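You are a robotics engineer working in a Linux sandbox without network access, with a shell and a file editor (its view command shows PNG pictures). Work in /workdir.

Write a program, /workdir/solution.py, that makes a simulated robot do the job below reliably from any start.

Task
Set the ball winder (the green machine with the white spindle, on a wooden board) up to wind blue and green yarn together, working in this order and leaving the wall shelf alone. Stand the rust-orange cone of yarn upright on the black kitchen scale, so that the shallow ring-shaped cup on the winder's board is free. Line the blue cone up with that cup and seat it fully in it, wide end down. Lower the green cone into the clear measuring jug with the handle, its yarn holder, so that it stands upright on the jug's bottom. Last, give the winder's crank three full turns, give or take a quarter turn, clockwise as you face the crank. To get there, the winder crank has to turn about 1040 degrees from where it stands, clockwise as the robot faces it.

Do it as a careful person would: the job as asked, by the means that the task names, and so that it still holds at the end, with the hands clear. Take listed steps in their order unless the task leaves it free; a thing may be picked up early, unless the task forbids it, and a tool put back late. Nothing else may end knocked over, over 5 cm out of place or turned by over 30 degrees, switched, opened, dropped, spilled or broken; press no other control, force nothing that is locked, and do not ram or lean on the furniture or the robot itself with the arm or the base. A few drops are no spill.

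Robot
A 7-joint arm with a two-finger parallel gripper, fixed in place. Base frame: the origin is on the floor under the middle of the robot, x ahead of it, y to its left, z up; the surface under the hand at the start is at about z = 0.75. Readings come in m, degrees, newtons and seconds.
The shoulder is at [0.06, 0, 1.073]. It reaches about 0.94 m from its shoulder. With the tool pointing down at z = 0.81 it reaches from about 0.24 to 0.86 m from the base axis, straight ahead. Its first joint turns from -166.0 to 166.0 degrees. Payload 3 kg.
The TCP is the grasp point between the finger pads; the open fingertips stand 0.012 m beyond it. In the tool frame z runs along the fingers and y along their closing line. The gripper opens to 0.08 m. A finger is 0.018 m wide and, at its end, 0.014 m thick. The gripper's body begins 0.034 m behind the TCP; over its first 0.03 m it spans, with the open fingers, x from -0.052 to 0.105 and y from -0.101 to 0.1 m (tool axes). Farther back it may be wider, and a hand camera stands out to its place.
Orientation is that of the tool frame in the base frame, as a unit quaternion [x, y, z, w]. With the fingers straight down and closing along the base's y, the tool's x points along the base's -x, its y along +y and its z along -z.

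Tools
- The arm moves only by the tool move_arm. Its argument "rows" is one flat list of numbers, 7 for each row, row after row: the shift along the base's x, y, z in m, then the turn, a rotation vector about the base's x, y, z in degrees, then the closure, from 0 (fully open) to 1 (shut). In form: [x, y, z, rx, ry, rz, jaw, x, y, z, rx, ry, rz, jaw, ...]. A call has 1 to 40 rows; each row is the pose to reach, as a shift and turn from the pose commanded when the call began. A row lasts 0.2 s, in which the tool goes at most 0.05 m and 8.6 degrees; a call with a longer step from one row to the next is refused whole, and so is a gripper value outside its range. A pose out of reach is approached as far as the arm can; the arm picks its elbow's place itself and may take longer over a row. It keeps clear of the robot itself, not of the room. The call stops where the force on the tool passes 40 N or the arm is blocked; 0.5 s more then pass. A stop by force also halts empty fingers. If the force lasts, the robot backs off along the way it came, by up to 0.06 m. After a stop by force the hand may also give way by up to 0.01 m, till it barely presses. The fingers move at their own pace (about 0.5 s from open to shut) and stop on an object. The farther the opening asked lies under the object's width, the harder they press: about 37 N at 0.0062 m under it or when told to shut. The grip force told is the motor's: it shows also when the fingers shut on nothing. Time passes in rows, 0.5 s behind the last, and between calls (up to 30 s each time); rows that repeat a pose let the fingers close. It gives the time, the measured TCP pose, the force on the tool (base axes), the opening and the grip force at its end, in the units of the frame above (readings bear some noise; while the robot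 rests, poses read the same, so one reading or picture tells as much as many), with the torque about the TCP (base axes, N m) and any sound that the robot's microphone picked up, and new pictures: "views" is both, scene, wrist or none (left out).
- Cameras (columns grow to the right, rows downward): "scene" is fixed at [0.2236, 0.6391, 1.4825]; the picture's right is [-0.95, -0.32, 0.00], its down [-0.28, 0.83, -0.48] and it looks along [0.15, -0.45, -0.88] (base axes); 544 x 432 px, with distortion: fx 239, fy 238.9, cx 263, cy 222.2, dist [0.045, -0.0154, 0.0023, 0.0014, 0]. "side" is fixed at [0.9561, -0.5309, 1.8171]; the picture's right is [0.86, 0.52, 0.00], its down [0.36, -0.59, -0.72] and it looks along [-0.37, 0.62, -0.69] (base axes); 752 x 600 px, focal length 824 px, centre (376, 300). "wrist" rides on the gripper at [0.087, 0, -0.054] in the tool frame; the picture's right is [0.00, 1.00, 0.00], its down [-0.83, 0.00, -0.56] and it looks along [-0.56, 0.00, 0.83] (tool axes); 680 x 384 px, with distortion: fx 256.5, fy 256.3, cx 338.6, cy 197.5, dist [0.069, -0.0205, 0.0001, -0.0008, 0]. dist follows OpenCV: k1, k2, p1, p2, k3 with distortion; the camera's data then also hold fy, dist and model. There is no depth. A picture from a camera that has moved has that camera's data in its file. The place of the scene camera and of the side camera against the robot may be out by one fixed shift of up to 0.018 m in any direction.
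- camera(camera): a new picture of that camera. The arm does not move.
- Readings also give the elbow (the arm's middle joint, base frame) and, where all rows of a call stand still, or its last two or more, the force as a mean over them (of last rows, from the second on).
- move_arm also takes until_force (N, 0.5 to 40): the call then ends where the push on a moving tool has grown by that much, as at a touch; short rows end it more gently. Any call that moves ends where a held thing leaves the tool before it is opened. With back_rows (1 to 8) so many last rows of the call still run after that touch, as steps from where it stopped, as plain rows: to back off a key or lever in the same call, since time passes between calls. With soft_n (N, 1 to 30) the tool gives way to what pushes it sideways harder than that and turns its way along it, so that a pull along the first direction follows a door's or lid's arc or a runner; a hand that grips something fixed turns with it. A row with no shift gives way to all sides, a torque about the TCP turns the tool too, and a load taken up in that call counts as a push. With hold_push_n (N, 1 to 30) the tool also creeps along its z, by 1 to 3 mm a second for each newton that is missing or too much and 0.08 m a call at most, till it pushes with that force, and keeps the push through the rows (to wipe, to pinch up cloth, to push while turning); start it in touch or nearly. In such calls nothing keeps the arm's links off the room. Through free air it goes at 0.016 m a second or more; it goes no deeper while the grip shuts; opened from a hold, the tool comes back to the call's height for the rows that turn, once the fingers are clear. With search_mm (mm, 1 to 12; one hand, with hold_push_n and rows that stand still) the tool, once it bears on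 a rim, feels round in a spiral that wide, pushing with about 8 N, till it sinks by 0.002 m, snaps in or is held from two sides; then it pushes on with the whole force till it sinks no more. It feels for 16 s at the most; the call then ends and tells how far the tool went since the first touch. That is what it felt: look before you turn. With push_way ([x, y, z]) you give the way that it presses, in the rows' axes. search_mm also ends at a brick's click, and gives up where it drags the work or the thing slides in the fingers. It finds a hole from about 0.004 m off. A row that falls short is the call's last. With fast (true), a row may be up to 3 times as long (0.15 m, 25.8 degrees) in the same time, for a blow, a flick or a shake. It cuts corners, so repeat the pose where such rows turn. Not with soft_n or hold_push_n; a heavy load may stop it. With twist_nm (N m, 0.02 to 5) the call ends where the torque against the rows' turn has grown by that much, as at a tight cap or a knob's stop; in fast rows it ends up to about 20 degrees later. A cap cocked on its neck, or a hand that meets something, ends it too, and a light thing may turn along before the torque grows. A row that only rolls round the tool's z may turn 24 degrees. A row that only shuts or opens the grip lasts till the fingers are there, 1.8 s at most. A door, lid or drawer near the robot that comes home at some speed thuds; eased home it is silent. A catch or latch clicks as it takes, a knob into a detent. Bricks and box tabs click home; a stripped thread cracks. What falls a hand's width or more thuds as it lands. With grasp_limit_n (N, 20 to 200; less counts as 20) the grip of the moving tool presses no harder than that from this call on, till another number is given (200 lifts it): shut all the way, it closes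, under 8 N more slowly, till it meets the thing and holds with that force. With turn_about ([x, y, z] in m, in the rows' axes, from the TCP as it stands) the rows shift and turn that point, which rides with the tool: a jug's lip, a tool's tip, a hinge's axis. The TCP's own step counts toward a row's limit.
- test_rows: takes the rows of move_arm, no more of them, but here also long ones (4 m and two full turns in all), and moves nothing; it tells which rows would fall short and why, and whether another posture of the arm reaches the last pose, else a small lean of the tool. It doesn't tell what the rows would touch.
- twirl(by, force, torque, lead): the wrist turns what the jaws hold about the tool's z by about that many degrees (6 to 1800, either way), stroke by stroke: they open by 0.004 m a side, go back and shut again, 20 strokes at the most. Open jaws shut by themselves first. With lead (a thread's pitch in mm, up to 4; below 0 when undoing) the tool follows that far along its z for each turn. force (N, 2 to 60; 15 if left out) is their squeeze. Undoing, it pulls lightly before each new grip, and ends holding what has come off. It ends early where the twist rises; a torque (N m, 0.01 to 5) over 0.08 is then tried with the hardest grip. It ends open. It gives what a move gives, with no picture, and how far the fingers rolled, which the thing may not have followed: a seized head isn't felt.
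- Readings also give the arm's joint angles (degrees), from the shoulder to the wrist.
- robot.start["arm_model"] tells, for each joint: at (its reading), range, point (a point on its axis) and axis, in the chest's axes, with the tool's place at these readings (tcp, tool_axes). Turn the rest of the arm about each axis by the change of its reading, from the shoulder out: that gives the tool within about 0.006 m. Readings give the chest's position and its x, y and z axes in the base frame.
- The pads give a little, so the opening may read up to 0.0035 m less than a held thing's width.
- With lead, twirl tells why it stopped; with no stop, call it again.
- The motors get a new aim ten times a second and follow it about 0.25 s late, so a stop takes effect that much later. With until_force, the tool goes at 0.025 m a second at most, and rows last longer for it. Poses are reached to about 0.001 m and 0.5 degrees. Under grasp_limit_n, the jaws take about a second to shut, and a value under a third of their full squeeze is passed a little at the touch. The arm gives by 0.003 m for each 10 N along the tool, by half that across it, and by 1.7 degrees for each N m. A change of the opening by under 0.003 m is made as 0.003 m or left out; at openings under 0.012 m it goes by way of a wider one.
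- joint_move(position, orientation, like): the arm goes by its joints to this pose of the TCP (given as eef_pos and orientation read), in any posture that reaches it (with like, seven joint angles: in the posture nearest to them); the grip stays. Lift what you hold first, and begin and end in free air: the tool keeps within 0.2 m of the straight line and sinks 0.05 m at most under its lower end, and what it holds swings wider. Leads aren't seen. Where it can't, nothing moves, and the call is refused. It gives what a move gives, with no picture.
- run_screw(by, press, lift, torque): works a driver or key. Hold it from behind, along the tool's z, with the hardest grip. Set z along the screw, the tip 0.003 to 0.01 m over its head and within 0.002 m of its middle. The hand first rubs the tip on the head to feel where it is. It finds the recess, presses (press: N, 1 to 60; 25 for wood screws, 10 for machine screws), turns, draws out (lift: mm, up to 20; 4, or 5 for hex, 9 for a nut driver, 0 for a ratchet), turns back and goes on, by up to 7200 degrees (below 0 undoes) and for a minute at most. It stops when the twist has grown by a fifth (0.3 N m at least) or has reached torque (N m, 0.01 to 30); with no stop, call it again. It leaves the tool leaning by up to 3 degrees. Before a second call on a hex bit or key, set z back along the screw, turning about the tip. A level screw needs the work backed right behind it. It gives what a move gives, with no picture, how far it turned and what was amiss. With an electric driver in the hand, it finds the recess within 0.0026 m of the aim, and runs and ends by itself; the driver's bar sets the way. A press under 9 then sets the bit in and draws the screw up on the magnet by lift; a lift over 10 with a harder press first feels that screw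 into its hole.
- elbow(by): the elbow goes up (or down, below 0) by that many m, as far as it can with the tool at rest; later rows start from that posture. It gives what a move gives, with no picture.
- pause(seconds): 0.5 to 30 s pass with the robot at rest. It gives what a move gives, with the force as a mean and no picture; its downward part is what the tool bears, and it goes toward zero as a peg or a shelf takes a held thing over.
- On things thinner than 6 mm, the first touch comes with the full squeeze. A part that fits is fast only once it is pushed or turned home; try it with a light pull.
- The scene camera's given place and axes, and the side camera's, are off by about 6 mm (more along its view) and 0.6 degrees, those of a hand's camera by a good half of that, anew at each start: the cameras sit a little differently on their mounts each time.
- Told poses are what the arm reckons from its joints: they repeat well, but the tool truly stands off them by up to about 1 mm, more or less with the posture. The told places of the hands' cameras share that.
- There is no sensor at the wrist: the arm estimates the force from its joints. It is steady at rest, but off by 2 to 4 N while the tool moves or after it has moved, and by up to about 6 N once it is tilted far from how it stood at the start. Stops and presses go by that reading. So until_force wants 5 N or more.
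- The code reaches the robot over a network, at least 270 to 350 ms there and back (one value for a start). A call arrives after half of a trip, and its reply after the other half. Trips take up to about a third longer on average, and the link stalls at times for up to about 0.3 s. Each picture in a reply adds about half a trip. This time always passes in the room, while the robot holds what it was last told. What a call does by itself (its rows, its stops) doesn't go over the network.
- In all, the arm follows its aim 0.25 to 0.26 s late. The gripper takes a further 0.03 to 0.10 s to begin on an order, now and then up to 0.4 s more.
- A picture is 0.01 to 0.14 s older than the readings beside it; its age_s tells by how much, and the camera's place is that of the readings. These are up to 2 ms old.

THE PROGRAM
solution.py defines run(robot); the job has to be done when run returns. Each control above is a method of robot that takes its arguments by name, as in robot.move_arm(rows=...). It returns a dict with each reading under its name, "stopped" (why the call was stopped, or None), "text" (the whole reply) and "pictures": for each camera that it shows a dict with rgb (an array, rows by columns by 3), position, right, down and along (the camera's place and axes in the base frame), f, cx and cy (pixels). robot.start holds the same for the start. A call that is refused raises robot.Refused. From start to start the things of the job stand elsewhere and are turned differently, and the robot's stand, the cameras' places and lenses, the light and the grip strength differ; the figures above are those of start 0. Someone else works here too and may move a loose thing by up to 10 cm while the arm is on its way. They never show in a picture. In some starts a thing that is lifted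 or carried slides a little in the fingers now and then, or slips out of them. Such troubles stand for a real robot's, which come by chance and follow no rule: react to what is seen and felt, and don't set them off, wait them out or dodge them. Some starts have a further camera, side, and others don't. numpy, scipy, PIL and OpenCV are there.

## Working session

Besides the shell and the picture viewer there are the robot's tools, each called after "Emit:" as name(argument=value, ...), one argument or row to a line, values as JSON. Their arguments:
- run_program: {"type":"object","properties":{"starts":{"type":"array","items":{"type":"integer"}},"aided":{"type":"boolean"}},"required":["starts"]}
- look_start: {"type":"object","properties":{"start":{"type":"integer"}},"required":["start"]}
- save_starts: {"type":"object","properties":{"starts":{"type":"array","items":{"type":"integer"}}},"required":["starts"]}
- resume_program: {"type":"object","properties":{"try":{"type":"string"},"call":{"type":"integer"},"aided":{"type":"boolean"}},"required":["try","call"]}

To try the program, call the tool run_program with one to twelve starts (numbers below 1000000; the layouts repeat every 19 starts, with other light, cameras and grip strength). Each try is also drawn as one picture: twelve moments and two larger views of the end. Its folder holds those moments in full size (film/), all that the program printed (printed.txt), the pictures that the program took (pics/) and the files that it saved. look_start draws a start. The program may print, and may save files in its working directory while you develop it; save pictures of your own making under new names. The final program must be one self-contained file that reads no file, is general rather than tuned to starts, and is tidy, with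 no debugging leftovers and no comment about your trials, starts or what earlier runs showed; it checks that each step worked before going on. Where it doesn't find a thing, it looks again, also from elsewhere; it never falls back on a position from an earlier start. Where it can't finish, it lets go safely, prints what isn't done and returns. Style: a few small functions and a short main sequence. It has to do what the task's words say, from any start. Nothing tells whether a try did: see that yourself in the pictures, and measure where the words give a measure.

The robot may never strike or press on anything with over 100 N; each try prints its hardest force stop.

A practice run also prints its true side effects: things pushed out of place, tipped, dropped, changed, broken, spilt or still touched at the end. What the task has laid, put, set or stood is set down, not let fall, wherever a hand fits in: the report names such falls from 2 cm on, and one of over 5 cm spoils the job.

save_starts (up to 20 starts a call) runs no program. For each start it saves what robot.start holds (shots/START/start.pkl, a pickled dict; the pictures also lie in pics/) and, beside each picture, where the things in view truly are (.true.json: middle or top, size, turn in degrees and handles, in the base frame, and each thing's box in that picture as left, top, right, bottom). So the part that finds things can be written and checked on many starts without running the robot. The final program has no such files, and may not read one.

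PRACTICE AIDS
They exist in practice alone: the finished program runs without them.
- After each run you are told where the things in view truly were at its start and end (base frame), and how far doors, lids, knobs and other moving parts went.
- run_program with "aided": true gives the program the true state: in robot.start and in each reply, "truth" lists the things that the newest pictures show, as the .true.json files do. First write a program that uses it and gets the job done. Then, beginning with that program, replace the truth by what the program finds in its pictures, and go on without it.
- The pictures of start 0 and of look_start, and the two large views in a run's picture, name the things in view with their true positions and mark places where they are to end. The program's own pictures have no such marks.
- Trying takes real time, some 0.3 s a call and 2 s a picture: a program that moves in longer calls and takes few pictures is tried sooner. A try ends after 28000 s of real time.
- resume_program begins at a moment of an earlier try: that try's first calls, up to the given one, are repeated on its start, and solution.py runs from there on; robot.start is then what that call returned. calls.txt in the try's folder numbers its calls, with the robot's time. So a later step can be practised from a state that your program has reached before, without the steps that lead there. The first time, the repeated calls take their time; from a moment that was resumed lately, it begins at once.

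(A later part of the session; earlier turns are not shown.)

```bash
cd /workdir && cp solution.py v/cand_061.py && sed -n 1,420p solution.py
```

```text
"""Sets the ball winder up: rust cone onto the scale, blue cone into the cup, green cone into
the jug, then three turns of the crank. Everything is found in pictures of the wrist camera."""
import itertools
from functools import partial
from typing import Callable, NamedTuple

import cv2
import numpy as np
from scipy import ndimage, optimize
from scipy.spatial.transform import Rotation as Rot

UP = np.array([0.0, 0.0, 1.0])
SHOULDER = np.array([0.06, 0.0, 0.0])
TABLE = 0.75

# Sizes of the things in m; heights are above what they stand on.
CONE_HEIGHT, YARN_HEIGHT, CONE_RADIUS, CONE_TAPER = 0.118, 0.107, 0.036, 0.117
JUG_HEIGHT, JUG_FLOOR, PAN_HEIGHT, BOARD_HEIGHT = 0.145, 0.004, 0.018, 0.016
AXLE_HEIGHT, SPINDLE_TO_CUP, SPINDLE_TO_KNOB, CRANK_RADIUS, KNOB_RADIUS = 0.058, 0.15, 0.118, 0.038, 0.008
# Their round edges: height, radius of the brighter side, radius of the darker side.
TUBE = [(0.115, 0.0105, 0.008)]
SPINDLE = [(0.067, 0.045, 0.048), (0.148, 0.0128, 0.0152)]
CUP = [(0.01, 0.0475, 0.0445), (0.01, 0.049, 0.052)]
JUG = [(JUG_HEIGHT, 0.059, 0.0565), (JUG_HEIGHT, 0.059, 0.0615), (JUG_FLOOR, 0.047, 0.0435), (JUG_FLOOR, 0.047, 0.0505)]
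# Colours as log(green / red), log(blue / green).
COLOURS = {'rust': (-0.35, -0.26), 'blue': (0.27, 0.11), 'green': (0.11, -0.11), 'mint': (0.2, -0.04),
           'white': (-0.04, -0.045), 'black': (0.0, 0.08), 'wood': (-0.3, -0.35), 'cloth': (-0.265, -0.535)}
# Degrees from which a cone's outline shows a lean; rust hardly stands out from wood.
LEAN_SEEN = {'rust': 22, 'blue': 4, 'green': 9}


class Unfinished(Exception):
    """A step could not be done."""


# ---------------------------------------------------------------- geometry

def unit(degrees):
    a = np.radians(degrees)
    return np.stack([np.cos(a), np.sin(a), np.zeros_like(a)], -1)


def heading(v):
    return np.degrees(np.arctan2(v[1], v[0]))


def bearing(p):
    return heading(p - SHOULDER)


def apart(p, q):
    """Level distance."""
    return np.linalg.norm((p - q)[..., :2], axis=-1)


def at_height(p, z):
    return np.array([p[0], p[1], z])


def attitude(yaw, tilt, lean=0.0):
    """Tool pointing down, its camera behind as seen along yaw; a tilt below 0 raises the camera."""
    return Rot.from_euler('ZXY', [yaw, lean, 180 - tilt], degrees=True)


def spin(degrees):
    return Rot.from_rotvec(degrees * UP, degrees=True)


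def path(corners, step=0.04):
    """The poses on the straight ways from each of these poses to the next, a row's length apart."""
    poses = corners[:1]
    for start, end in zip(corners, corners[1:]):
        shift, swing = end[0] - start[0], (end[1] * start[1].inv()).as_rotvec()
        n = int(max(np.linalg.norm(shift) / step, np.linalg.norm(swing) / 0.12)) + 1
        poses += [(start[0] + shift * k / n, Rot.from_rotvec(swing * k / n) * start[1]) for k in range(1, n + 1)]
    return poses


def grid(centre, half, cell):
    """Level square of points, indexed [x, y]."""
    s = np.arange(-round(half / cell), round(half / cell) + 1) * cell
    return centre + np.stack([*np.meshgrid(s, s, indexing='ij'), np.zeros((len(s), len(s)))], -1)


def peak(points, score):
    best = np.unravel_index(np.argmax(score), score.shape)
    return points[best], score[best]


def peaks(points, score, count):
    """The highest points of a map that lie well apart."""
    for _ in range(count):
        best, _ = peak(points, score)
        score = np.where(apart(points, best) < 0.05, score.min(), score)
        yield best


class Cone(NamedTuple):
    """A cone of yarn: the middle of its wide end, and its axis."""
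    foot: np.ndarray
    axis: np.ndarray = UP

    @property
    def tilt(self):
        return np.degrees(np.arccos(np.clip(self.axis[2], -1, 1)))

    @property
    def lies(self):
        return self.tilt > 35

    @property
    def turn(self):
        """The shortest turn from upright to this cone."""
        return Rot.from_rotvec(self.tilt * unit(heading(self.axis) + 90), degrees=True)

    def point(self, height):
        return self.foot + height * self.axis

    def ring(self, height, radius):
        return self.point(height) + radius * self.turn.apply(unit(np.arange(0, 360, 10.0)))

    def rims(self):
        return np.concatenate([self.ring(h, CONE_RADIUS - CONE_TAPER * h) for h in (0, YARN_HEIGHT)])


class Winder(NamedTuple):
    """The winder: its spindle's place on the table, and the direction from there to the cup."""
    spindle: np.ndarray
    along: np.ndarray

    def offset(self, back, left, up=0.0):
        return back * self.along + left * np.cross(UP, self.along) + up * UP

    def point(self, back, left, up=0.0):
        return self.spindle + self.offset(back, left, up)

    @property
    def cup(self):
        return self.point(SPINDLE_TO_CUP, 0, BOARD_HEIGHT)

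    def knob(self, angle):
        """The middle of the crank's knob at an angle, clockwise from straight up as one faces it."""
        a = np.radians(angle)[..., None]
        return self.point(-SPINDLE_TO_KNOB, -CRANK_RADIUS * np.sin(a), AXLE_HEIGHT + CRANK_RADIUS * np.cos(a))


# ---------------------------------------------------------------- pictures

class Camera:
    """How the wrist camera differs from its data: a shift and turn on its mount, and a colour cast."""

    def __init__(self):
        self.mount, self.cast = np.zeros(6), np.zeros(2)

    def balance(self, views):
        """Takes the colour cast from the tablecloth."""
        self.cast = np.median(np.concatenate([v.chroma[v.clothlike] for v in views]), 0) - COLOURS['cloth']

    def calibrate(self, views):
        """Fits the mount so that the views agree on the pattern of the tablecloth."""
        sift, matcher, pairs = cv2.SIFT_create(contrastThreshold=0.02), cv2.BFMatcher(crossCheck=True), []
        features = [sift.detectAndCompute(np.uint8(v.grey), cv2.erode(v.seen, np.ones((9, 9)))) for v in views]
        for (a, (keys_a, marks_a)), (b, (keys_b, marks_b)) in itertools.combinations(zip(views, features), 2):
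            if len(keys_a) and len(keys_b):
                uv = np.array([(keys_a[m.queryIdx].pt, keys_b[m.trainIdx].pt) for m in matcher.match(marks_a, marks_b)])
                pairs.append((a, b, uv[apart(a.onto(uv[:, 0]), b.onto(uv[:, 1])) < 0.018]))

        def misfit(mount):
            self.mount = mount
            gaps = [(a.onto(uv[:, 0]) - b.onto(uv[:, 1]))[:, :2].ravel() for a, b, uv in pairs]
            return np.concatenate(gaps + [0.2 * mount[:3], 0.1 * mount[3:]]) * 1000

        self.mount = optimize.least_squares(misfit, np.zeros(6), loss='cauchy', x_scale=0.003).x


class View:
    """An undistorted picture of the wrist camera."""

    def __init__(self, picture, camera):
        self.camera = camera
        self.told = np.array(picture['position']), np.array([picture[k] for k in ('right', 'down', 'along')])
        self.lens = np.array([[picture['f'], 0, picture['cx']], [0, picture['fy'], picture['cy']], [0, 0, 1]])
        rgb, dist = np.asarray(picture['rgb'], np.float32), np.array(picture['dist'])
        self.rgb = cv2.undistort(rgb, self.lens, dist)
        self.grey = self.rgb.mean(2)
        self.shade = np.log(self.grey + self.rgb[..., 2] + 20)
        self.chroma = np.diff(np.log(cv2.GaussianBlur(self.rgb, (0, 0), 1.2) + 8), axis=2)
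        self.clothlike = self.chroma.sum(2) < -0.5
        self.seen = np.uint8(cv2.undistort(np.ones_like(self.grey), self.lens, dist) > 0.99)

    def likeness(self, colour, spread=0.07):
        """How well each pixel has that colour, 0 to 1; colours may pale near full brightness."""
        tint, palest = COLOURS[colour] + self.camera.cast, np.clip((275 - self.rgb.max(2)) / 50, 0.5, 1)
        strength = np.clip(self.chroma @ tint / (tint @ tint + 1e-6), palest, 1)
        near = np.exp(-0.5 * np.sum((self.chroma - strength[..., None] * tint) ** 2, 2) / spread ** 2)
        if colour == 'rust':  # wood is nearly the same, but yellower
            return near * ((self.chroma - self.camera.cast) @ (-0.4, 1) > -0.16)
        return near * (self.grey < 100) if colour == 'black' else near

    def pose(self):
        (place, axes), mount = self.told, self.camera.mount
        return place + mount[:3] @ axes, Rot.from_rotvec(mount[3:]).as_matrix() @ axes

    def project(self, points):
        place, axes = self.pose()
        q = (points - place) @ (self.lens @ axes).T
        return np.where(q[..., 2:] > 0.01, q[..., :2] / np.maximum(q[..., 2:], 0.01), -99.0)

    def onto(self, pixels, level=TABLE):
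        """Where the rays through these pixels meet a level."""
        place, axes = self.pose()
        rays = np.c_[pixels, np.ones(len(pixels))] @ np.linalg.inv(self.lens).T @ axes
        return place + rays * (level - place[2]) / rays[:, 2:]

    def outline(self, points):
        """Mask of the convex shape that these points span."""
        uv = self.project(points)
        corners = cv2.convexHull(np.int32(16 * uv[np.any(uv != -99, axis=1)].clip(-9999, 9999)))
        mask = np.zeros_like(self.seen)
        return mask if corners is None else cv2.fillConvexPoly(mask, corners, 1, shift=4)

    def hide(self, points):
        self.seen &= 1 - self.outline(points)

    def sample(self, image, points):
        """The image's values at these points in space; nan where they aren't in view."""
        uv = np.float32(self.project(points)).reshape(len(points), -1, 2)
        image = np.where(self.seen, image, np.nan).astype(np.float32)
        values = cv2.remap(image, uv, None, cv2.INTER_LINEAR, borderValue=np.nan)
        return values.reshape(points.shape[:-1])

# ---------------------------------------------------------------- finding things

def mean_seen(values, axis=0, doubt=0.5):
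    """Mean of the values that were in view, drawn toward 0 where they are few."""
    return np.nansum(values, axis) / (np.sum(~np.isnan(values), axis) + doubt)


def edge_score(views, bright, dark):
    """How much brighter the views are at the first points than at the second, -1 to 1, over the last axis."""
    steps = [np.tanh((v.sample(v.shade, bright) - v.sample(v.shade, dark)) / 0.2) for v in views]
    return mean_seen(np.concatenate(steps, -1), -1, doubt=0.2 * bright.shape[-2])


def round_score(views, places, edges):
    """How well a thing with these round edges is seen to stand at each place."""
    ring = unit(np.arange(0, 360, 8.0))
    bright, dark = (np.concatenate([edge[0] * UP + edge[side] * ring for edge in edges]) for side in (1, 2))
    return edge_score(views, places[..., None, :] + bright, places[..., None, :] + dark)


def locate(views, guess, edges, reach):
    """The best place for a round thing within reach of the guess, and its score."""
    for half, cell in ((reach, 0.0015), (0.0015, 0.00025)):
        places = grid(guess, half, cell)
        guess, score = peak(places, round_score(views, places, edges))
    return guess, score


def colour_map(views, colour, heights, size):
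    """The table's places, and how well the views agree on a patch of that colour and size above each."""
    def share(images, height):
        return mean_seen(np.array([v.sample(image, places + height * UP) for v, image in zip(views, images)]))

    places, images = grid(at_height(SHOULDER, TABLE), 1.0, 0.005), [v.likeness(colour) for v in views]
    patch = np.mean([share(images, height) for height in heights], 0)
    inner, outer = (ndimage.gaussian_filter(patch, k * size / 0.005) for k in (0.3, 1.0))
    cloth = ndimage.gaussian_filter(share([v.clothlike for v in views], 0), 0.1 / 0.005)
    return places, np.maximum(inner - outer, 0) * np.minimum(cloth / 0.25, 1)


def find_winder(views):
    """The winder, by its white disc on a mint body and the cup behind it; or None."""
    places, mint = colour_map(views, 'mint', [0.045], 0.06)
    guess, _ = peak(places, ndimage.maximum_filter(mint, 21) * colour_map(views, 'white', [0.067], 0.08)[1])
    spindle, score = locate(views, guess, SPINDLE, 0.03)
    ways = unit(np.arange(0, 360, 0.25))
    along, cup_score = peak(ways, round_score(views, spindle + SPINDLE_TO_CUP * ways + BOARD_HEIGHT * UP, CUP + TUBE))
    return Winder(spindle, along) if score > 0.25 and cup_score > 0.06 else None


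def find_cup(views, guess):
    """The middle of the cup's floor, or None."""
    cup, score = locate(views, guess, CUP, 0.012)
    return cup if score > 0.1 else None


def spot_pan(views):
    return peaks(*colour_map(views, 'black', [PAN_HEIGHT], 0.15), 2)


def find_pan(views, guess):
    """The middle of the scale's pan, a black rectangle with a pale display at one end; or None."""
    places, offsets, fits = grid(at_height(guess, TABLE + PAN_HEIGHT), 0.3, 0.004), grid(np.zeros(3), 0.16, 0.004), []
    black = [v.sample(2.0 * (v.likeness('black', 0.1) > 0.3) - 1, places) for v in views]
    black = np.float32(mean_seen(np.array(black), doubt=0.01))
    for yaw in range(0, 360, 4):
        u, v = offsets @ unit(yaw), np.abs(offsets @ unit(yaw + 90))
        outside = np.maximum(np.abs(u + 0.017) - 0.11, v - 0.085)
        display = (np.abs(u + 0.101) < 0.012) & (v < 0.03)
        shape = np.select([display, outside < -0.025, outside < 0, outside < 0.025], [-2, 0.3, 1, -1], 0)
        match = cv2.matchTemplate(black, np.float32(shape / np.abs(shape).sum()), cv2.TM_CCORR)
        fits.append(peak(places[40:-40, 40:-40], match))
    pan, score = max(fits, key=lambda fit: fit[1])
    return pan if score > 0.3 else None


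def spot_jug(views, centre=SHOULDER, reach=0.85):
    """Likely places of the clear jug, by its thin bright rim."""
    places = grid(at_height(centre, TABLE), reach, 0.0015)
    rim = np.exp(-0.5 * ((apart(grid(np.zeros(3), 0.066, 0.0015), 0) - JUG[0][1]) / 0.0008) ** 2)
    ridges = np.array([v.sample(np.tanh((v.shade - cv2.GaussianBlur(v.shade, (0, 0), 2)) / 0.03),
                                places + JUG_HEIGHT * UP) for v in views])
    total, count = (cv2.filter2D(np.float32(m), -1, rim) for m in (np.nansum(ridges, 0), np.sum(~np.isnan(ridges), 0)))
    return peaks(places, total / np.sqrt(count + 100), 3)


def find_jug(views, guess):
    """The middle of the jug's bottom, or None."""
    fits = [locate(views, place, JUG, 0.003) for place in [at_height(guess, TABLE), *spot_jug(views, guess, 0.18)]]
    jug, score = max(fits, key=lambda fit: fit[1])
    return jug + JUG_FLOOR * UP if score > 0.11 else None


def find_knob(views, winder):
    """The crank's angle, from the outline of its wooden knob against the cloth; or None."""
    angles = np.arange(0, 360, 1.0)
    inner, outer = (winder.knob(angles)[:, None] + np.array(
        [winder.offset(u, side * wide) for side in (-1, 1) for u in np.linspace(-0.012, 0.012, 7)]
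        + [winder.offset(-long, v) for v in np.linspace(-0.004, 0.004, 4)])
        for wide, long in ((0.005, 0.012), (0.0105, 0.022)))
    images = [v.likeness('wood', 0.12) for v in views]
    score = mean_seen(np.hstack([v.sample(wood, inner) - v.sample(wood, outer) for v, wood in zip(views, images)]), 1)
    angle, best = peak(angles, score)
    return angle if best > 0.3 else None


def spot_cone(views, colour):
    return peaks(*colour_map(views, colour, [0.02, 0.05, 0.08], 0.05), 3)


def find_standing(views, guess, colour, reach):
    """The cone within reach of the guess and on its level, by the mouth of its tube and the yarn round it; or None."""
    places = grid(guess, reach, 0.0015)
    shoulder = places[..., None, :] + YARN_HEIGHT * UP + 0.019 * unit(np.arange(0, 360, 30.0))
    yarn = mean_seen(np.concatenate([v.sample(v.likeness(colour, 0.1), shoulder) for v in views], -1), -1)
    guess, score = peak(places, round_score(views, places, TUBE) * yarn)
    foot, mouth = locate(views, guess, TUBE, 0.0015)
    return Cone(foot) if mouth > 0.4 and score > 0.42 * mouth else None


def yarn_cover(views, guess, colour):
    """A function that tells how well a cone's outline covers the yarn in these views; about 1 at best."""
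    areas = [0.006 * (v.lens[0, 0] / np.linalg.norm(v.pose()[0] - guess)) ** 2 for v in views]
    yarn = [np.clip(6 * v.likeness(colour) - 1, -1, 1) * v.seen / area for v, area in zip(views, areas)]
    return lambda cone: np.mean([np.vdot(image, v.outline(cone.rims())) for v, image in zip(views, yarn)])


def climb(score, x, steps, tries):
    """The values near x that score highest."""
    options = {'initial_simplex': np.r_[[x], x + np.diag(steps)], 'maxfev': tries}
    return optimize.minimize(lambda x: -score(x), x, method='Nelder-Mead', options=options).x


def tipped(lean):
    return Rot.from_rotvec([-lean[1], lean[0], 0]).apply(UP)


def find_lean(views, mouth, colour):
    """The cone with its mouth at that point, and the lean that its outline shows."""
    def shape(lean):
        return Cone(mouth - TUBE[0][0] * tipped(lean), tipped(lean))

    cover = yarn_cover(views, at_height(mouth, TABLE), colour)
    return shape(climb(lambda lean: cover(shape(lean)), np.zeros(2), [0.1, 0.1], 80))


def find_fallen(views, guess, colour):
    """The cone whose outline best covers the yarn near the guess while it rests low on the table; or None."""
    def shape(x):
        return Cone(x[:3] - 0.05 * tipped(x[3:]), tipped(x[3:]))

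    def score(x):
        return cover(shape(x)) - 2 * (x[2] - TABLE) - 50 * max(TABLE - shape(x).rims()[:, 2].min(), 0)

    places, patch = colour_map(views, colour, [0.03], 0.06)
    guess, _ = peak(places, patch * (apart(places, guess) < 0.2))
    cover, steps = yarn_cover(views, guess, colour), np.array([0.01, 0.01, 0.01, 0.2, 0.2])
    poses = [(TABLE + 0.05, 0, 0)] + [(TABLE + 0.03, *1.68 * way[:2]) for way in unit(np.arange(0, 360, 45.0))]
    rough = max((climb(score, np.r_[guess[:2], pose], steps, 120) for pose in poses), key=score)
    cone = shape(climb(score, rough, steps / 2, 300))
    return cone if cover(cone) > 0.5 else None


def find_cone(views, guess, colour):
    """The cone near the guess, or None. It takes two views to tell its level, and three for a fallen one."""
    if len(views) == 1:
        return None
    levels = guess[2], TABLE + (BOARD_HEIGHT if guess[2] < TABLE + 0.008 else 0)
    cones = filter(None, (find_standing(views, at_height(guess, z), colour, 0.12) for z in levels))
    fits = [(*locate(views, cone.foot + 0.003 * k * UP, TUBE, 0.006), k) for cone in cones for k in range(-3, 4)]
    foot, score, _ = max(fits, key=lambda fit: fit[1] - 0.08 * bool(fit[2]), default=(None, 0, 0))
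    if score < 0.72:
        return find_fallen(views, guess, colour) if len(views) == 3 else None
    leaning = find_lean(views, foot + TUBE[0][0] * UP, colour)
    return leaning if leaning.tilt > LEAN_SEEN[colour] else Cone(foot)

# ---------------------------------------------------------------- the arm

OPEN = 0.08
LOW, HIGH = TABLE + 0.19, TABLE + 0.29  # the hand passes over all things at LOW, and swings freely at HIGH
CAMERA = np.array([0.087, 0, -0.054])
GAZE = np.array([-0.56, 0, 0.83])
FINGER = np.array([(x * wide, y * thick, z) for x in (-1, 1) for y in (0, 1)
                   for wide, thick, z in ((0.011, 0.016, 0.014), (0.014, 0.032, -0.036))])
# Balls (x, y, z, radius) in the tool frame that cover the hand, its camera and the open fingers.
HAND = np.array([(0, 0, z, 0.05) for z in (-0.25, -0.2, -0.15, -0.12)] + [(0, -0.068, -0.127, 0.03)]
                + [(0, y, z, r) for y in np.linspace(-0.08, 0.08, 7) for z, r in ((-0.056, 0.023), (-0.085, 0.03))]
                + [(-0.033, 0, -0.07, 0.022), (0.05, 0, -0.07, 0.018), (0.088, 0, -0.058, 0.024)]
                + [(0, s * y, z, r) for s in (-1, 1) for y, z, r in ((0.047, 0.003, 0.01), (0.054, -0.02, 0.014))])
```

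```bash
cd /workdir && sed -n 420,760p solution.py
```

```text
                + [(0, s * y, z, r) for s in (-1, 1) for y, z, r in ((0.047, 0.003, 0.01), (0.054, -0.02, 0.014))])


def twist(position, turn):
    """The hand's yaw from the direction in which the arm reaches out, within the last joint's range."""
    return (heading(turn.apply([0, 1, 0])) - 90 - bearing(position) + 135) % 360 - 135


class Chain:
    """The arm's kinematics with the elbow up."""

    def __init__(self, start):
        model, chest = start['arm_model'], np.array(start['chest position'])
        self.zero, self.limits = np.radians(model['at']), np.radians(model['range'])
        self.points, self.axes = np.array(model['point']) + chest, np.array(model['axis'])
        self.tcp, self.tool = np.array(model['tcp']) + chest, np.array(model['tool_axes']).T
        self.limits[3, 1] += 0.14  # the arm gains this much near its base by swinging the elbow out
        along, across = self.axes[4], self.axes[5]
        self.forearm = np.array([(*(self.points[5] - back * along + side * across), r) for back, side, r in (
            (0.3, 0, 0.06), (0.22, 0, 0.06), (0.17, 0.08, 0.04), (0.12, 0.08, 0.04), (0.06, 0.08, 0.04),
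            (0, 0.075, 0.057), (0, 0.04, 0.057), (0, 0, 0.057))])

    def frames(self, q):
        turns, shifts = [np.eye(3)], [np.zeros(3)]
        for step, point in zip(Rot.from_rotvec(self.axes * (q - self.zero)[:, None]).as_matrix(), self.points):
            shifts.append(shifts[-1] + turns[-1] @ (point - step @ point))
            turns.append(turns[-1] @ step)
        return np.array(turns[1:]), np.array(shifts[1:])

    def pose(self, q):
        turns, shifts = self.frames(q)
        return turns[6] @ self.tcp + shifts[6], Rot.from_matrix(turns[6] @ self.tool)

    def solve(self, position, turn):
        """Joint angles for a pose, or None."""
        q, free = np.radians([bearing(position), 30, 0, 110, 0, 40, -twist(position, turn)]), [0, 1, 3, 4, 5, 6]
        for _ in range(30):
            turns, shifts = self.frames(q)
            tcp, tool = turns[6] @ self.tcp + shifts[6], turns[6] @ self.tool
            error = np.r_[position - tcp, 0.2 * Rot.from_matrix(turn.as_matrix() @ tool.T).as_rotvec()]
            if np.linalg.norm(error) < 5e-4:
                return q
            axes, points = np.einsum('nij,nj->ni', turns, self.axes), np.einsum('nij,nj->ni', turns, self.points)
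            slope = np.c_[np.cross(axes, tcp - points - shifts), 0.2 * axes][free]
            step = np.linalg.solve(slope @ slope.T + 1e-5 * np.eye(6), slope @ error)
            q[free] += step * min(1, 0.4 / np.abs(step).max())
            q = np.clip(q, *self.limits.T)
        return None

    def balls(self, position, turn):
        """Balls that cover the hand and forearm at a pose, and the play to the joints' ends, a straight elbow
        or a wrist about to flip; None out of reach."""
        q = self.solve(position, turn)
        if q is None or not -115 < twist(position, turn) < 205:
            return None
        turns, shifts = self.frames(q)
        centres = np.r_[position + turn.apply(HAND[:, :3]), self.forearm[:, :3] @ turns[4].T + shifts[4]]
        wrist = min(max(0.05 + 0.2 * q[5], 0.07), max(1.35 - abs(q[4]), 0.055))
        play = min(np.abs(q[:, None] - self.limits).min(), q[3] - np.radians(33), wrist)
        return centres, np.r_[HAND[:, 3], self.forearm[:, 3]], play


class Arm:
    """Moves the hand and takes its pictures."""

    def __init__(self, robot):
        self.robot, self.chain, self.camera = robot, Chain(robot.start), Camera()
        self.opening = self.first_width = OPEN
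        self.note(robot.start)

    def note(self, reply):
        self.position, self.turn = np.array(reply['eef_pos']), Rot.from_quat(reply['orientation'])
        self.width, self.joints = reply['gripper_width'], np.radians(reply['joint angles'])
        return not reply['stopped']

    @property
    def pose(self):
        return self.position, self.turn

    @property
    def holding(self):
        return self.opening == 0 and self.width > 0.015

    @property
    def slid(self):
        """How far the held cone has slid down, by how much the jaws have closed on its taper."""
        return max(self.first_width - self.width, 0) / (2 * CONE_TAPER)

    def is_at(self, position, turn):
        return np.linalg.norm(position - self.position) < 0.008 and (turn * self.turn.inv()).magnitude() < 0.05

    def follow(self, poses, step=0.04, start=None, **options):
        """Goes through the poses; False where the arm was stopped or fell short. start: its aim, if a load bends it."""
        way = path([start or self.pose, *poses, poses[-1]], step)
        for first in range(0, len(way) - 1, 38):
            (place, turn), *part = way[first:first + 39]
            rows = [(*(p - place), *(t * turn.inv()).as_rotvec(degrees=True), 1 - self.opening / OPEN) for p, t in part]
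            if not self.note(self.robot.move_arm(rows=np.ravel(rows).tolist(), **options)) or not self.is_at(*part[-1]):
                return False
        return True

    def go(self, position, **options):
        return self.follow([(position, self.turn)], **options)

    def grip(self, opening):
        if opening != self.opening:
            self.opening = opening
            self.note(self.robot.move_arm(rows=[0, 0, 0, 0, 0, 0, 1 - opening / OPEN] * 4))
            self.first_width = self.width

    def swing(self, position, turn):
        """Goes to a pose in free air by the joints, a quarter turn at a time."""
        goal = self.chain.solve(position, turn)
        if goal is None:
            return False
        way = np.linspace(self.joints, goal, int(np.abs(goal - self.joints).max() / (np.pi / 2)) + 2)[1:]
        for q in way:
            p, t = (position, turn) if np.allclose(q, goal) else self.chain.pose(q)
            p = at_height(p, max(p[2], HIGH))
            try:
                if not self.note(self.robot.joint_move(position=p.tolist(), orientation=t.as_quat().tolist(),
                                                       like=np.degrees(q).tolist())):
                    return False
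            except self.robot.Refused:
                self.follow([(p, t)])
        return self.is_at(position, turn)

    def release(self, opening):
        self.grip(opening)
        self.go(self.position + 0.06 * UP, until_force=10)

    def look(self):
        view = View(self.robot.camera(camera='wrist')['pictures']['wrist'], self.camera)
        for side in (-1, 1):
            view.hide(self.position + self.turn.apply((FINGER + (0, self.width / 2, 0)) * (1, side, 1)))
        return view


# ---------------------------------------------------------------- keeping clear of things

CELL = 0.005
CLEARANCE = 0.045  # under a carried cone: a short fall, but one that takes it clear of the fingers
# Radius and height of the round posts that stand for tall things; the winder's also have their place on it.
POSTS = {'jug': (0.1, JUG_HEIGHT), **dict.fromkeys(('rust cone', 'blue cone', 'green cone'), (0.03, CONE_HEIGHT))}
WINDER_POSTS = [((SPINDLE_TO_CUP, 0), 0.05, 0.026), ((0, 0), 0.05, 0.07), ((0, 0), 0.016, 0.15),
                ((-SPINDLE_TO_KNOB, 0), 0.045, 0.105), ((0.067, -0.055), 0.012, 0.137)]
SHELF_FRONT, SHELF_UNDERSIDE = 0.034, TABLE + 0.45


def widened(heights, radius):
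    return cv2.dilate(heights, cv2.getStructuringElement(cv2.MORPH_ELLIPSE, (2 * round(radius / CELL) + 1,) * 2))


def flat_parts(view, views):
    """Mask of what lies flat on the table, for there the view agrees with one from elsewhere."""
    def spread(a, b):
        return cv2.blur(a * b, (15, 15)) - cv2.blur(a, (15, 15)) * cv2.blur(b, (15, 15))

    others, agreement = [v for v in views if apart(v.told[0], view.told[0]) > 0.1], []
    for level in (TABLE, TABLE + 0.008):
        table = view.onto(np.indices(view.seen.shape).reshape(2, -1).T[:, ::-1], level).reshape(*view.seen.shape, 3)
        own, *rest = (np.nan_to_num(v.sample(cv2.GaussianBlur(v.shade, (0, 0), 1) - 5, table)) for v in [view] + others)
        agreement += [spread(own, b) / np.sqrt((spread(own, own) + 1e-4) * (spread(b, b) + 1e-4)) for b in rest]
    return cv2.morphologyEx(np.float32(np.max(agreement, 0) > 0.8), cv2.MORPH_OPEN, np.ones((3, 3)))


class Room:
    """Where the things were last seen, and how high all else may stand."""

    def __init__(self, chain, views, winder, places):
        self.chain, self.winder, self.places = chain, winder, places
        self.cells = grid(at_height(SHOULDER, TABLE), 1.05, CELL)
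        self.ground, flat = np.full(self.cells.shape[:2], TABLE), [flat_parts(v, views) for v in views]
        for height in np.arange(0.005, 0.095, 0.01):
            seen_through = np.nansum([v.sample(f, self.cells + height * UP) for v, f in zip(views, flat)], 0) > 0.5
            self.ground[~seen_through] = TABLE + height + 0.01
        self.ground = ndimage.median_filter(self.ground, 3)
        for name, radius, height in (('blue cone', 0.07, 0), ('green cone', 0.07, 0), ('scale', 0.13, PAN_HEIGHT)):
            self.ground[apart(self.cells, places[name]) < radius] = TABLE + height
        back, left = ((self.cells - winder.spindle) @ winder.offset(*way) for way in ((1, 0), (0, 1)))
        self.ground[(np.abs(back - 0.06) < 0.165) & (np.abs(left) < 0.09)] = TABLE + BOARD_HEIGHT
        for place, radius, height in WINDER_POSTS:
            self.ground[apart(self.cells, winder.point(*place)) < radius] = TABLE + height

    def heights(self, *without):
        heights = self.ground.copy()
        for name in POSTS.keys() - without:
            (radius, height), place = POSTS[name], self.places[name]
            heights = np.maximum(heights, (place[2] + height) * (apart(self.cells, place) < radius))
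        return heights

    def under(self, heights, points):
        index = np.int32(np.round((points - self.cells[0, 0]) / CELL)).clip(0, len(heights) - 1)
        return heights[index[..., 0], index[..., 1]]

    def margin(self, heights, pose):
        """How far the arm stays from things, from the shelf and from its joints' ends at a pose."""
        balls = self.chain.balls(*pose)
        if balls is None:
            return -1.0
        centres, radii, play = balls
        around = grid(np.zeros(3), 0.08, CELL).reshape(-1, 3)
        above = centres[:, 2:] - self.under(heights, centres[:, None] + around)
        things = np.hypot(apart(around, 0), np.maximum(above, 0)).min(1)
        shelf = np.hypot(np.maximum(SHELF_FRONT - (centres - self.winder.spindle) @ self.winder.along, 0),
                         np.maximum(SHELF_UNDERSIDE - centres[:, 2], 0))
        things, shelf = np.min(things - radii), np.min(shelf - radii)
        return min(things, shelf, 4 * shelf, 0.2 * play - 0.01)  # unlike things, the shelf is mapped with no slack

    def choose(self, options, heights, poses=lambda option: [option], enough=0.02, least=-np.inf):
        """The first option whose poses leave enough margin, or else the one that leaves most; None under the least."""
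        best = None
        for option in options:
            margin = np.inf
            for pose in poses(option):
                margin = min(margin, self.margin(heights, pose)) if margin > least else margin
            if margin > least:
                best, least = option, margin + 0.0005
            if margin >= enough:
                break
        return best

    def way_out(self, heights, place, turn):
        """The poses from above a place to the free air between robot and shelf, as high as the shelf allows."""
        shelf = (self.winder.spindle - SHOULDER) @ self.winder.along + SHELF_FRONT
        overhang = max(0, *unit(bearing(place) + np.array([-35, 0, 35])) @ turn.apply(HAND[0, :3])) + HAND[0, 3]
        near = SHOULDER + min(apart(place, SHOULDER), 0.6, shelf - overhang - 0.02) * unit(bearing(place))
        ways = [[(at_height(p, max(place[2], z)), turn) for p, z in ((place, level), (near, level), (near, HIGH))]
                for level in LOW - 0.015 * np.arange(4)]
        return self.choose(ways, heights, lambda way: [p for p in path(way[:2]) if self.chain.balls(*p)], enough=0.012)

    def route(self, heights, start, end, radius):
        """The way for the underside of a carried thing of that radius: low, and over bare table where it can."""
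        clutter, reach = widened(heights, radius + 0.01) - TABLE, apart(self.cells, SHOULDER)
        toll = np.float32(1 + 100 * (clutter + ndimage.gaussian_filter(clutter, 4))
                          + 10 * np.maximum(reach - 0.65, 0) + 40 * np.maximum(0.36 - reach, 0))
        to_go = np.float32(1e6 * (apart(self.cells, end) > CELL))
        cross = cv2.getStructuringElement(cv2.MORPH_CROSS, (3, 3))
        for _ in range(400):
            to_go = np.minimum.reduce([to_go, cv2.erode(to_go, cross) + toll, cv2.erode(to_go, None) + 1.4 * toll])
        way, around = [self.under(self.cells, start)], grid(np.zeros(3), CELL, CELL).reshape(-1, 3)
        while apart(way[-1], end) > 2 * CELL and len(way) < 400:
            way.append(peak(way[-1] + around, -self.under(to_go, way[-1] + around))[0])
        way = np.array([start, *ndimage.gaussian_filter1d(way, 3, axis=0, mode='nearest'), end])
        floor = np.where(apart(self.cells, start) < 0.06, np.minimum(heights, start[2]), heights)
        floor = np.where(floor < end[2] + 0.012, np.minimum(floor, end[2]), floor)
        way[:, 2] = ndimage.maximum_filter(self.under(widened(floor, radius), way), 13) + CLEARANCE
        return np.array([way[0], *way[6:-3:6], way[-1]])

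    def thread(self, heights, options):
        """Picks one pose for each point of a way from its table by height and yaw: clear, low and in small steps.
        None where there is no way through."""
        margins = np.array([[[self.margin(heights, pose) for pose in row] for row in table] for table in options])
        index = np.indices(margins.shape[1:])
        off = np.abs(index[1] - margins.shape[2] // 2)
        toll = index[0] + 0.2 * off + 500 * np.maximum(0.012 - margins, 0) + 1000 * (margins <= -0.012)
        toll[[0, -1]] += 20 * off
        for k in range(len(toll) - 2, -1, -1):
            toll[k] += ndimage.minimum_filter(toll[k + 1], 3, mode='nearest')
        near, poses = True, []
        for table, costs in zip(options, toll):
            row, column = np.unravel_index(np.argmin(np.where(near, costs, np.inf)), costs.shape)
            near = np.maximum(np.abs(index[0] - row), np.abs(index[1] - column)) <= 1
            poses.append(table[row][column])
        return poses if min(self.margin(heights, pose) for pose in poses) > -0.012 else None

    def bare_places(self, heights, near):
        """Places on the bare table within easy reach; first the roomy ones that are near."""
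        room = CELL * ndimage.distance_transform_edt(heights <= TABLE)
        fit = (room > 0.045) & (np.abs(apart(self.cells, SHOULDER) - 0.52) < 0.16)
        return list(peaks(self.cells, np.where(fit, np.minimum(room, 0.11) - 0.1 * apart(self.cells, near), -1), 10))

# ---------------------------------------------------------------- looking for things

class Thing(NamedTuple):
    """spot gives its likely places in views of the whole table, find its exact place near a guess."""
    name: str
    spot: Callable
    find: Callable


SCALE = Thing('scale', spot_pan, find_pan)
MEASURING_JUG = Thing('jug', spot_jug, find_jug)
WINDER_CUP = Thing('cup', lambda views: [w.cup for w in [find_winder(views)] if w], find_cup)
CONES = {colour: Thing(f'{colour} cone', partial(spot_cone, colour=colour), partial(find_cone, colour=colour))
         for colour in ('rust', 'blue', 'green')}


def yaws(best, step=10):
    """The yaws that the hand can take, those nearest to the best one first."""
    return sorted(range(-90, 201, step), key=lambda yaw: abs(yaw - best))


def place_of(found):
    return found.foot if isinstance(found, Cone) else found


def spotted(thing, views, find=None):
    """A thing's place in views of the whole table, or None."""
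    found = ((find or thing.find)(views, guess) for guess in thing.spot(views))
    return next((place_of(f) for f in found if f is not None), None)


def sweep(arm, ways, radius, height, yaw, tilt):
    """Pictures from an arc round the robot."""
    poses = [(at_height(SHOULDER + radius * unit(way), height), attitude(way + yaw, tilt)) for way in ways]
    return [arm.look() for pose in poses if arm.swing(*pose)]


def overview(arm, middle, again):
    """Pictures of the whole table; each further time from other places, and wider."""
    ends = np.clip(middle + (70 + 25 * again) * np.array([-1, 1]), -95 - 15 * again, 95 + 15 * again)
    return sweep(arm, np.linspace(*ends, 5 + again), 0.32 + 0.06 * again, TABLE + 0.4 - 0.03 * again, 0, -8)


def survey(arm):
    """Finds all things of the job and maps the table."""
    middle, views = bearing(arm.position), []
    for again in range(3):
        views += overview(arm, middle, again)
        arm.camera.balance(views)
        winder, pan = find_winder(views), spotted(SCALE, views)
        ends = [middle + 30 if pan is None else bearing(pan), bearing(winder.spindle) if winder else middle - 30]
        views += sweep(arm, np.linspace(*ends, 3), 0.55, TABLE + 0.32 - 0.015 * again, 180, -45)
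        arm.camera.calibrate(views)
        winder = find_winder(views)
        places = {thing.name: spotted(thing, views) for thing in (SCALE, MEASURING_JUG)}
        for colour in ('blue', 'green'):
            places[f'{colour} cone'] = spotted(CONES[colour], views, partial(find_standing, colour=colour, reach=0.03))
        missing = [name for name, place in {'winder': winder, **places}.items() if place is None]
        if not missing:
            return Room(arm.chain, views, winder, {**places, 'cup': winder.cup, 'rust cone': winder.cup})
    raise Unfinished('not found: ' + ', '.join(missing))


def withdraw(arm, room):
    way = room.way_out(room.heights(), *arm.pose)
    return arm.is_at(*way[-1]) or arm.follow(way)


def move_to(arm, room, pose):
```

```bash
cd /workdir && sed -n 760,1080p solution.py
```

```text
def move_to(arm, room, pose):
    """Takes the empty hand up and straight to a like pose where that way is free, else round by the robot."""
    heights = room.heights()
    way_in = room.way_out(heights, *pose)[::-1] + [pose]
    direct = [room.way_out(heights, *arm.pose)[0], *way_in[-2:]]
    alike = (pose[1] * arm.turn.inv()).magnitude() < 0.8 and abs(arm.joints[2]) < 0.7
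    if alike and all(room.margin(heights, p) > 0.012 for p in path(direct)[1:]) and arm.follow(direct):
        return True
    upright = way_in[0][0], attitude(heading(pose[1].apply([0, 1, 0])) - 90, 0)
    return withdraw(arm, room) and (arm.swing(*way_in[0]) or arm.swing(*upright)) and arm.follow(way_in[1:])


def look_down(arm, room, place):
    """A picture from above a place."""
    turns = [attitude(bearing(place) + yaw, tilt) for yaw in yaws(twist(*arm.pose), 45) for tilt in (-34, -22)]
    poses = [(at_height(place - turn.apply(CAMERA + 0.3 * GAZE), z), turn)
             for turn in turns for z in (LOW + 0.07, LOW + 0.04, LOW + 0.01)]
    move_to(arm, room, room.choose(poses, room.heights(), enough=0.015))
    arm.grip(OPEN)
    return arm.look()


def seek(arm, room, thing):
    """Looks for a thing from up to three sides: where it was last seen, then wherever it may be."""
    guesses, sweeps = [room.places[thing.name]], 0
    for _ in range(8):
        if not guesses:
            withdraw(arm, room)
            guesses, sweeps = list(thing.spot(overview(arm, bearing(room.places[thing.name]), sweeps % 2))), sweeps + 1
            continue
        guess, views = guesses.pop(0), []
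        for aside in (0, 0.12 * unit(bearing(guess) + 120), 0.12 * unit(bearing(guess) - 120)):
            views.append(look_down(arm, room, guess + aside))
            found = thing.find(views, guess)
            if found is not None and apart(place_of(found), guess) < 0.08:
                room.places[thing.name] = place_of(found)
                return found
            if found is not None:
                guesses.insert(0, place_of(found))
                break
    raise Unfinished(f'the {thing.name} is not to be seen')


# ---------------------------------------------------------------- moving a cone

class Grip(NamedTuple):
    """How a cone is held: how far above its foot, and how the tool is tilted and leaned."""
    height: float
    tilt: float
    lean: float = 0

    def pose(self, foot, yaw):
        return foot + self.height * UP, attitude(bearing(foot) + yaw, self.tilt, self.lean)


class Move(NamedTuple):
    """A cone, where it goes, and how."""
    colour: str
    target: Thing
    tolerance: float  # how far from the target's middle it may stand
    grip: Grip
    yaw: float = 180
    opening: float = OPEN  # as far as the fingers may open there
    deepest: float = TABLE  # as low as the hand may go there

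    @property
    def cone(self):
        return CONES[self.colour]

    def is_done(self, cone, target):
        return cone.tilt == 0 and apart(cone.foot, target) < self.tolerance and abs(cone.foot[2] - target[2]) < 0.006


# For a cone that stands where its own grip can't get at it.
SPARE_GRIPS = [Grip(0.092, tilt) for tilt in (-15, -50, -65)]
# For a cone that lies: first the grips with which it can be stood up again.
LYING_GRIPS = ([Grip(0.092, tilt) for tilt in (-70, -80, 55, 65, -55, -90)],
               [Grip(height, tilt) for height in (0.085, 0.06) for tilt in (65, 80, 100, 120, 135, -80, -100, -120)])


def slanted_grip(room):
    """The grip with which the hand best reaches the cup, over the winder and under the shelf."""
    options = itertools.product([Grip(0.092, tilt) for tilt in (-33, -36, -39, -30, -42)], range(130, 201, 10))
    return room.choose(options, room.heights('rust cone'),
                       lambda o: [o[0].pose(room.winder.cup + z * UP, o[1]) for z in (0, 0.06)], enough=0.015)[0]


def approach(place, turn):
    """The poses by which the open fingers come down on both sides of a place."""
    closing = turn.apply([0, 1, 0])
    way = [place + above * (UP - closing * closing[2]) for above in (0.06, 0.03, 0)]
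    return [(p, turn) for p in (at_height(way[0], max(way[0][2], LOW - 0.04)), *way)]


def choose_grasp(room, move, cone):
    """A grip and the hand's pose for it. A lying cone may be taken askew, from one side and by the fingertips."""
    def grasp(grip, yaw, skew=0, roll=0):
        turn = spin(skew) * cone.turn * attitude(yaw + roll, grip.tilt)
        return grip, (cone.point(grip.height) - turn.apply(0.0003 * abs(roll) * UP), turn)

    def best(options, enough, least):
        return room.choose(options, heights, lambda option: approach(*option[1])[::-1], enough, least)

    heights = room.heights(move.cone.name)
    if cone.lies:
        usual, *others = ([grasp(grip, heading(cone.axis) + 180 * (grip.tilt < 0), skew, roll)
                           for skew in (0, 12, -12, 25, -25) for roll in (0, 10, -10, 20, -20, 30, -30)
                           for grip in grips] for grips in LYING_GRIPS)
        enough, least = 0.006, 0.002
    else:
        usual, *others = ([grasp(grip, bearing(cone.foot) + yaw) for yaw in yaws(move.yaw)]
                          for grip in [move.grip, *SPARE_GRIPS])
        enough, least = 0.02, -0.004
    return best(usual, enough, least) or best(sum(others, usual), min(enough, 0.01), -0.012) or (None, None)


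def pick(arm, room, move, cone):
    """Closes the hand on a cone, looking on the way down that it is still there. The grip, or None."""
    def come_down(poses):
        if cone.tilt > 0 or find_standing([arm.look()], cone.foot, move.colour, 0.009):
            arm.follow(poses, until_force=8)
        return arm.is_at(*poses[-1])

    grip, pose = choose_grasp(room, move, cone)
    if grip and move_to(arm, room, approach(*pose)[0]):
        arm.grip(OPEN)
        if come_down(approach(*pose)[1:-1]) and come_down([pose]):
            arm.grip(0)
    return grip if arm.holding else None


def carry(arm, room, heights, grip, place, yaw, radius=0.045):
    """Carries the held cone low over the table to above a place, and brings the hand to that yaw there."""
    way = room.route(heights, arm.position - grip.height * UP, place, radius) + arm.slid * UP
    way = way.repeat(1 + 6 // len(way), 0)  # steps enough for the hand to turn the way its last joint allows
    options = [[[grip.pose(foot + lift * UP, middle + change) for change in range(-45, 46, 15)]
                for lift in np.arange(6) * 0.02]
               for foot, middle in zip(way, np.linspace(twist(*arm.pose), yaw, len(way)))]
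    poses = room.thread(heights, options)
    return bool(poses) and arm.follow(poses + [(poses[-1][0], grip.pose(place, yaw)[1])], step=0.045)


def set_down(arm, move, place):
    """Lowers the held cone till it touches or the hand may go no deeper; lets go if it is then on the place's level."""
    goal = place + move.grip.height * UP
    levels = arm.position[2], max(goal[2] - 0.025, move.deepest)
    arm.follow([(at_height(goal, z), arm.turn) for z in levels], until_force=6)
    if not (arm.holding and -0.02 < arm.position[2] - goal[2] < arm.slid + 0.013):
        return False
    arm.release(move.opening)
    return True


def deliver(arm, room, move):
    """Brings the held cone to its target, which is looked at once more before the cone goes down."""
    grip, name = move.grip, move.target.name
    for _ in range(3):
        place = room.places[name]
        yaw = room.choose(yaws(move.yaw), room.heights(move.cone.name, name),
                          lambda yaw: [grip.pose(place + z * UP, yaw) for z in (0, 0.04)])
        if arm.holding and carry(arm, room, room.heights(move.cone.name), grip, place, yaw):
            view = arm.look()
            view.hide(Cone(arm.position - grip.height * UP).rims())
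            seen = move.target.find([view], place)
            if seen is None:
                return False
            room.places[name] = seen
            if apart(seen, place) < 0.03 and set_down(arm, move, seen):
                return True
    return False


def let_go(arm):
    """Lowers what the hand holds till it rests, opens and rises."""
    if arm.holding:
        arm.go(at_height(arm.position, TABLE + 0.02), until_force=6)
        arm.release(OPEN)


def put_aside(arm, room, move, grip, lying):
    """Takes the held cone to the bare table and stands it there, or else lays it down ready for a better grip."""
    def ending(last, place, yaw):
        top = at_height(place, max(TABLE + 0.12, room.under(clutter, place) + 0.05) + arm.slid)
        return path([(top, held.pose(place, yaw)[1]), (top, last.pose(place, yaw)[1]), last.pose(place, yaw)])

    def all_the_way(option):
        way, (_, place, yaw) = ending(*option), option
        turning = np.linspace(twist(*arm.pose), yaw, 12) if lying else []
        return way[::-1] + [(way[0][0], held.pose(place, y)[1]) for y in turning]

    def better_grip(place):
        return approach(*Grip(0.027, 26).pose(place + (0.092 - grip.height) * unit(bearing(place)), 180))[1:]

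    _, lean, pitch = arm.turn.as_euler('ZXY', degrees=True)
    held, radius = (Grip(0.02, 180 - pitch, lean), 0.1) if lying else (grip, 0.045)
    heights, side = room.heights(move.cone.name), np.sign(grip.tilt)
    clutter, places = widened(heights, radius), room.bare_places(heights, arm.position)
    turns = yaws(twist(*arm.pose), 30)
    stand = itertools.product([grip, Grip(grip.height, grip.tilt - 15 * side)], places, turns)
    outward = [yaw for yaw in turns if side * unit(yaw)[0] > 0.4]
    lay = [(Grip(0.04, grip.tilt - 96 * side), place, yaw) for yaw in outward for place in places]
    option = (room.choose(stand, heights, all_the_way, 0.01, least=0.003)
              or room.choose(lay, heights, lambda o: better_grip(o[1]) + all_the_way(o), 0.008))
    if carry(arm, room, heights, held, *option[1:], radius):
        arm.follow(ending(*option)[:-1])
    let_go(arm)


def move_cone(arm, room, move):
    """Sets a cone down on its target and sees that it stands there; starts over where that fails.
    One that slipped into its place is set down anew, unless the hand has no room to open there."""
    placed = False
    for _ in range(14):
        target, cone = seek(arm, room, move.target), seek(arm, room, move.cone)
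        if move.is_done(cone, target) and (placed or move.opening < OPEN):
            return
        grip = pick(arm, room, move, cone)
        placed = grip == move.grip and deliver(arm, room, move)
        if arm.holding:
            print(f'the {move.cone.name}', 'had fallen over' if cone.lies else 'needs a new grip')
            put_aside(arm, room, move, grip, cone.lies)
        elif grip and not placed:
            print(f'the {move.cone.name} slipped out of the fingers')
        if grip:
            room.places[move.cone.name] = room.places[move.target.name] if placed else at_height(arm.position, TABLE)
    withdraw(arm, room)
    raise Unfinished(f'the {move.cone.name} would not stand in its place')


# ---------------------------------------------------------------- the crank

CRANK_TURN, STROKE = 1060, 45


def see_crank(arm, room):
    """The crank's angle, as seen from both sides of it."""
    views = []
    for back, left in ((-0.12, 0.08), (-0.12, -0.08), (-0.07, 0), (-0.17, 0)):
        views.append(look_down(arm, room, room.winder.point(back, left)))
        spindle, _ = locate(views, room.winder.spindle, SPINDLE, 0.004)
        winder = Winder(spindle, unit(heading(room.places['cup'] - spindle)))
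        angle = find_knob(views, winder) if len(views) > 1 else None
        if angle is not None:
            room.winder = winder
            return angle
    raise Unfinished('the crank is not to be seen')


def on_knob(winder, angle, middle):
    """The hand's pose at an angle of a stroke. The knob rolls between the pads, and the hand rolls a little too."""
    rock = 8 * (angle - middle) / STROKE
    lean = np.radians(13 + rock)
    roll = -KNOB_RADIUS * np.radians(angle - middle - rock) * np.clip(2 * np.sin(np.radians(middle)), -1, 1)
    above = roll + (0.006 if abs(middle % 360 - 180) < STROKE else 0.003)  # near the table, by the very fingertips
    place = winder.knob(angle) - 0.007 * winder.along + above * winder.offset(0, -np.sin(lean), np.cos(lean))
    return at_height(place, max(place[2], TABLE + 0.027)), attitude(heading(winder.along), 20, 13 + rock)


def wind(arm, room, angle, goal):
    """Turns the crank in short strokes with a fresh grip for each; returns the angle that it surely reached."""
    ends = np.linspace(angle, goal, int(np.ceil((goal - angle) / STROKE)) + 1)
    place, turn = on_knob(room.winder, angle, ends[:2].mean())
    arm.grip(0.03)
    if move_to(arm, room, (at_height(place, LOW), turn)) and arm.follow([(place, turn)], until_force=8):
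        for first, last in zip(ends, ends[1:]):
            stroke = [on_knob(room.winder, a, (first + last) / 2) for a in np.linspace(first, last, 5)]
            arm.opening = 0.0135
            if not arm.follow(stroke[:1] + stroke, until_force=25) or arm.width < 0.0145:
                break
            angle, arm.opening = last, 0.026
            regrip = on_knob(room.winder, last, 1.5 * last - 0.5 * first)
            if not arm.follow([stroke[-1], regrip], start=stroke[-1], until_force=25):
                break
        arm.grip(0.03)
        arm.go(arm.position + 0.03 * UP, until_force=25)
    return angle


def turn_crank(arm, room):
    """Winds on till the pictures confirm the whole turn."""
    angle = see_crank(arm, room)
    goal = angle + CRANK_TURN
    for _ in range(8):
        reached = wind(arm, room, angle, goal)
        angle = reached + (see_crank(arm, room) - reached + 180) % 360 - 180
        if angle > goal - 25:
            return
    raise Unfinished(f'the crank is {goal - angle:.0f} degrees short')


# ---------------------------------------------------------------- the job

def rust_onto_scale(arm, room):
    move_cone(arm, room, Move('rust', SCALE, 0.04, slanted_grip(room)))


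def blue_into_cup(arm, room):
    move_cone(arm, room, Move('blue', WINDER_CUP, 0.011, slanted_grip(room)))


def green_into_jug(arm, room):
    deepest = TABLE + JUG_HEIGHT - 0.032  # the palm is then just over the rim
    move_cone(arm, room, Move('green', MEASURING_JUG, 0.014, Grip(0.101, 0), yaw=0, opening=0.055, deepest=deepest))


STEPS = {'rust cone onto the scale': rust_onto_scale, 'blue cone into the cup': blue_into_cup,
         'green cone into the jug': green_into_jug, 'three turns of the crank': turn_crank}


def run(robot):
    arm, left = Arm(robot), list(STEPS)
    try:
        room = survey(arm)
        for name, step in STEPS.items():
            step(arm, room)
            left.remove(name)
            print('done:', name)
    except (Unfinished, robot.Refused) as trouble:
        let_go(arm)
        print(f'stopped, {trouble}; not done:', '; '.join(left))
```

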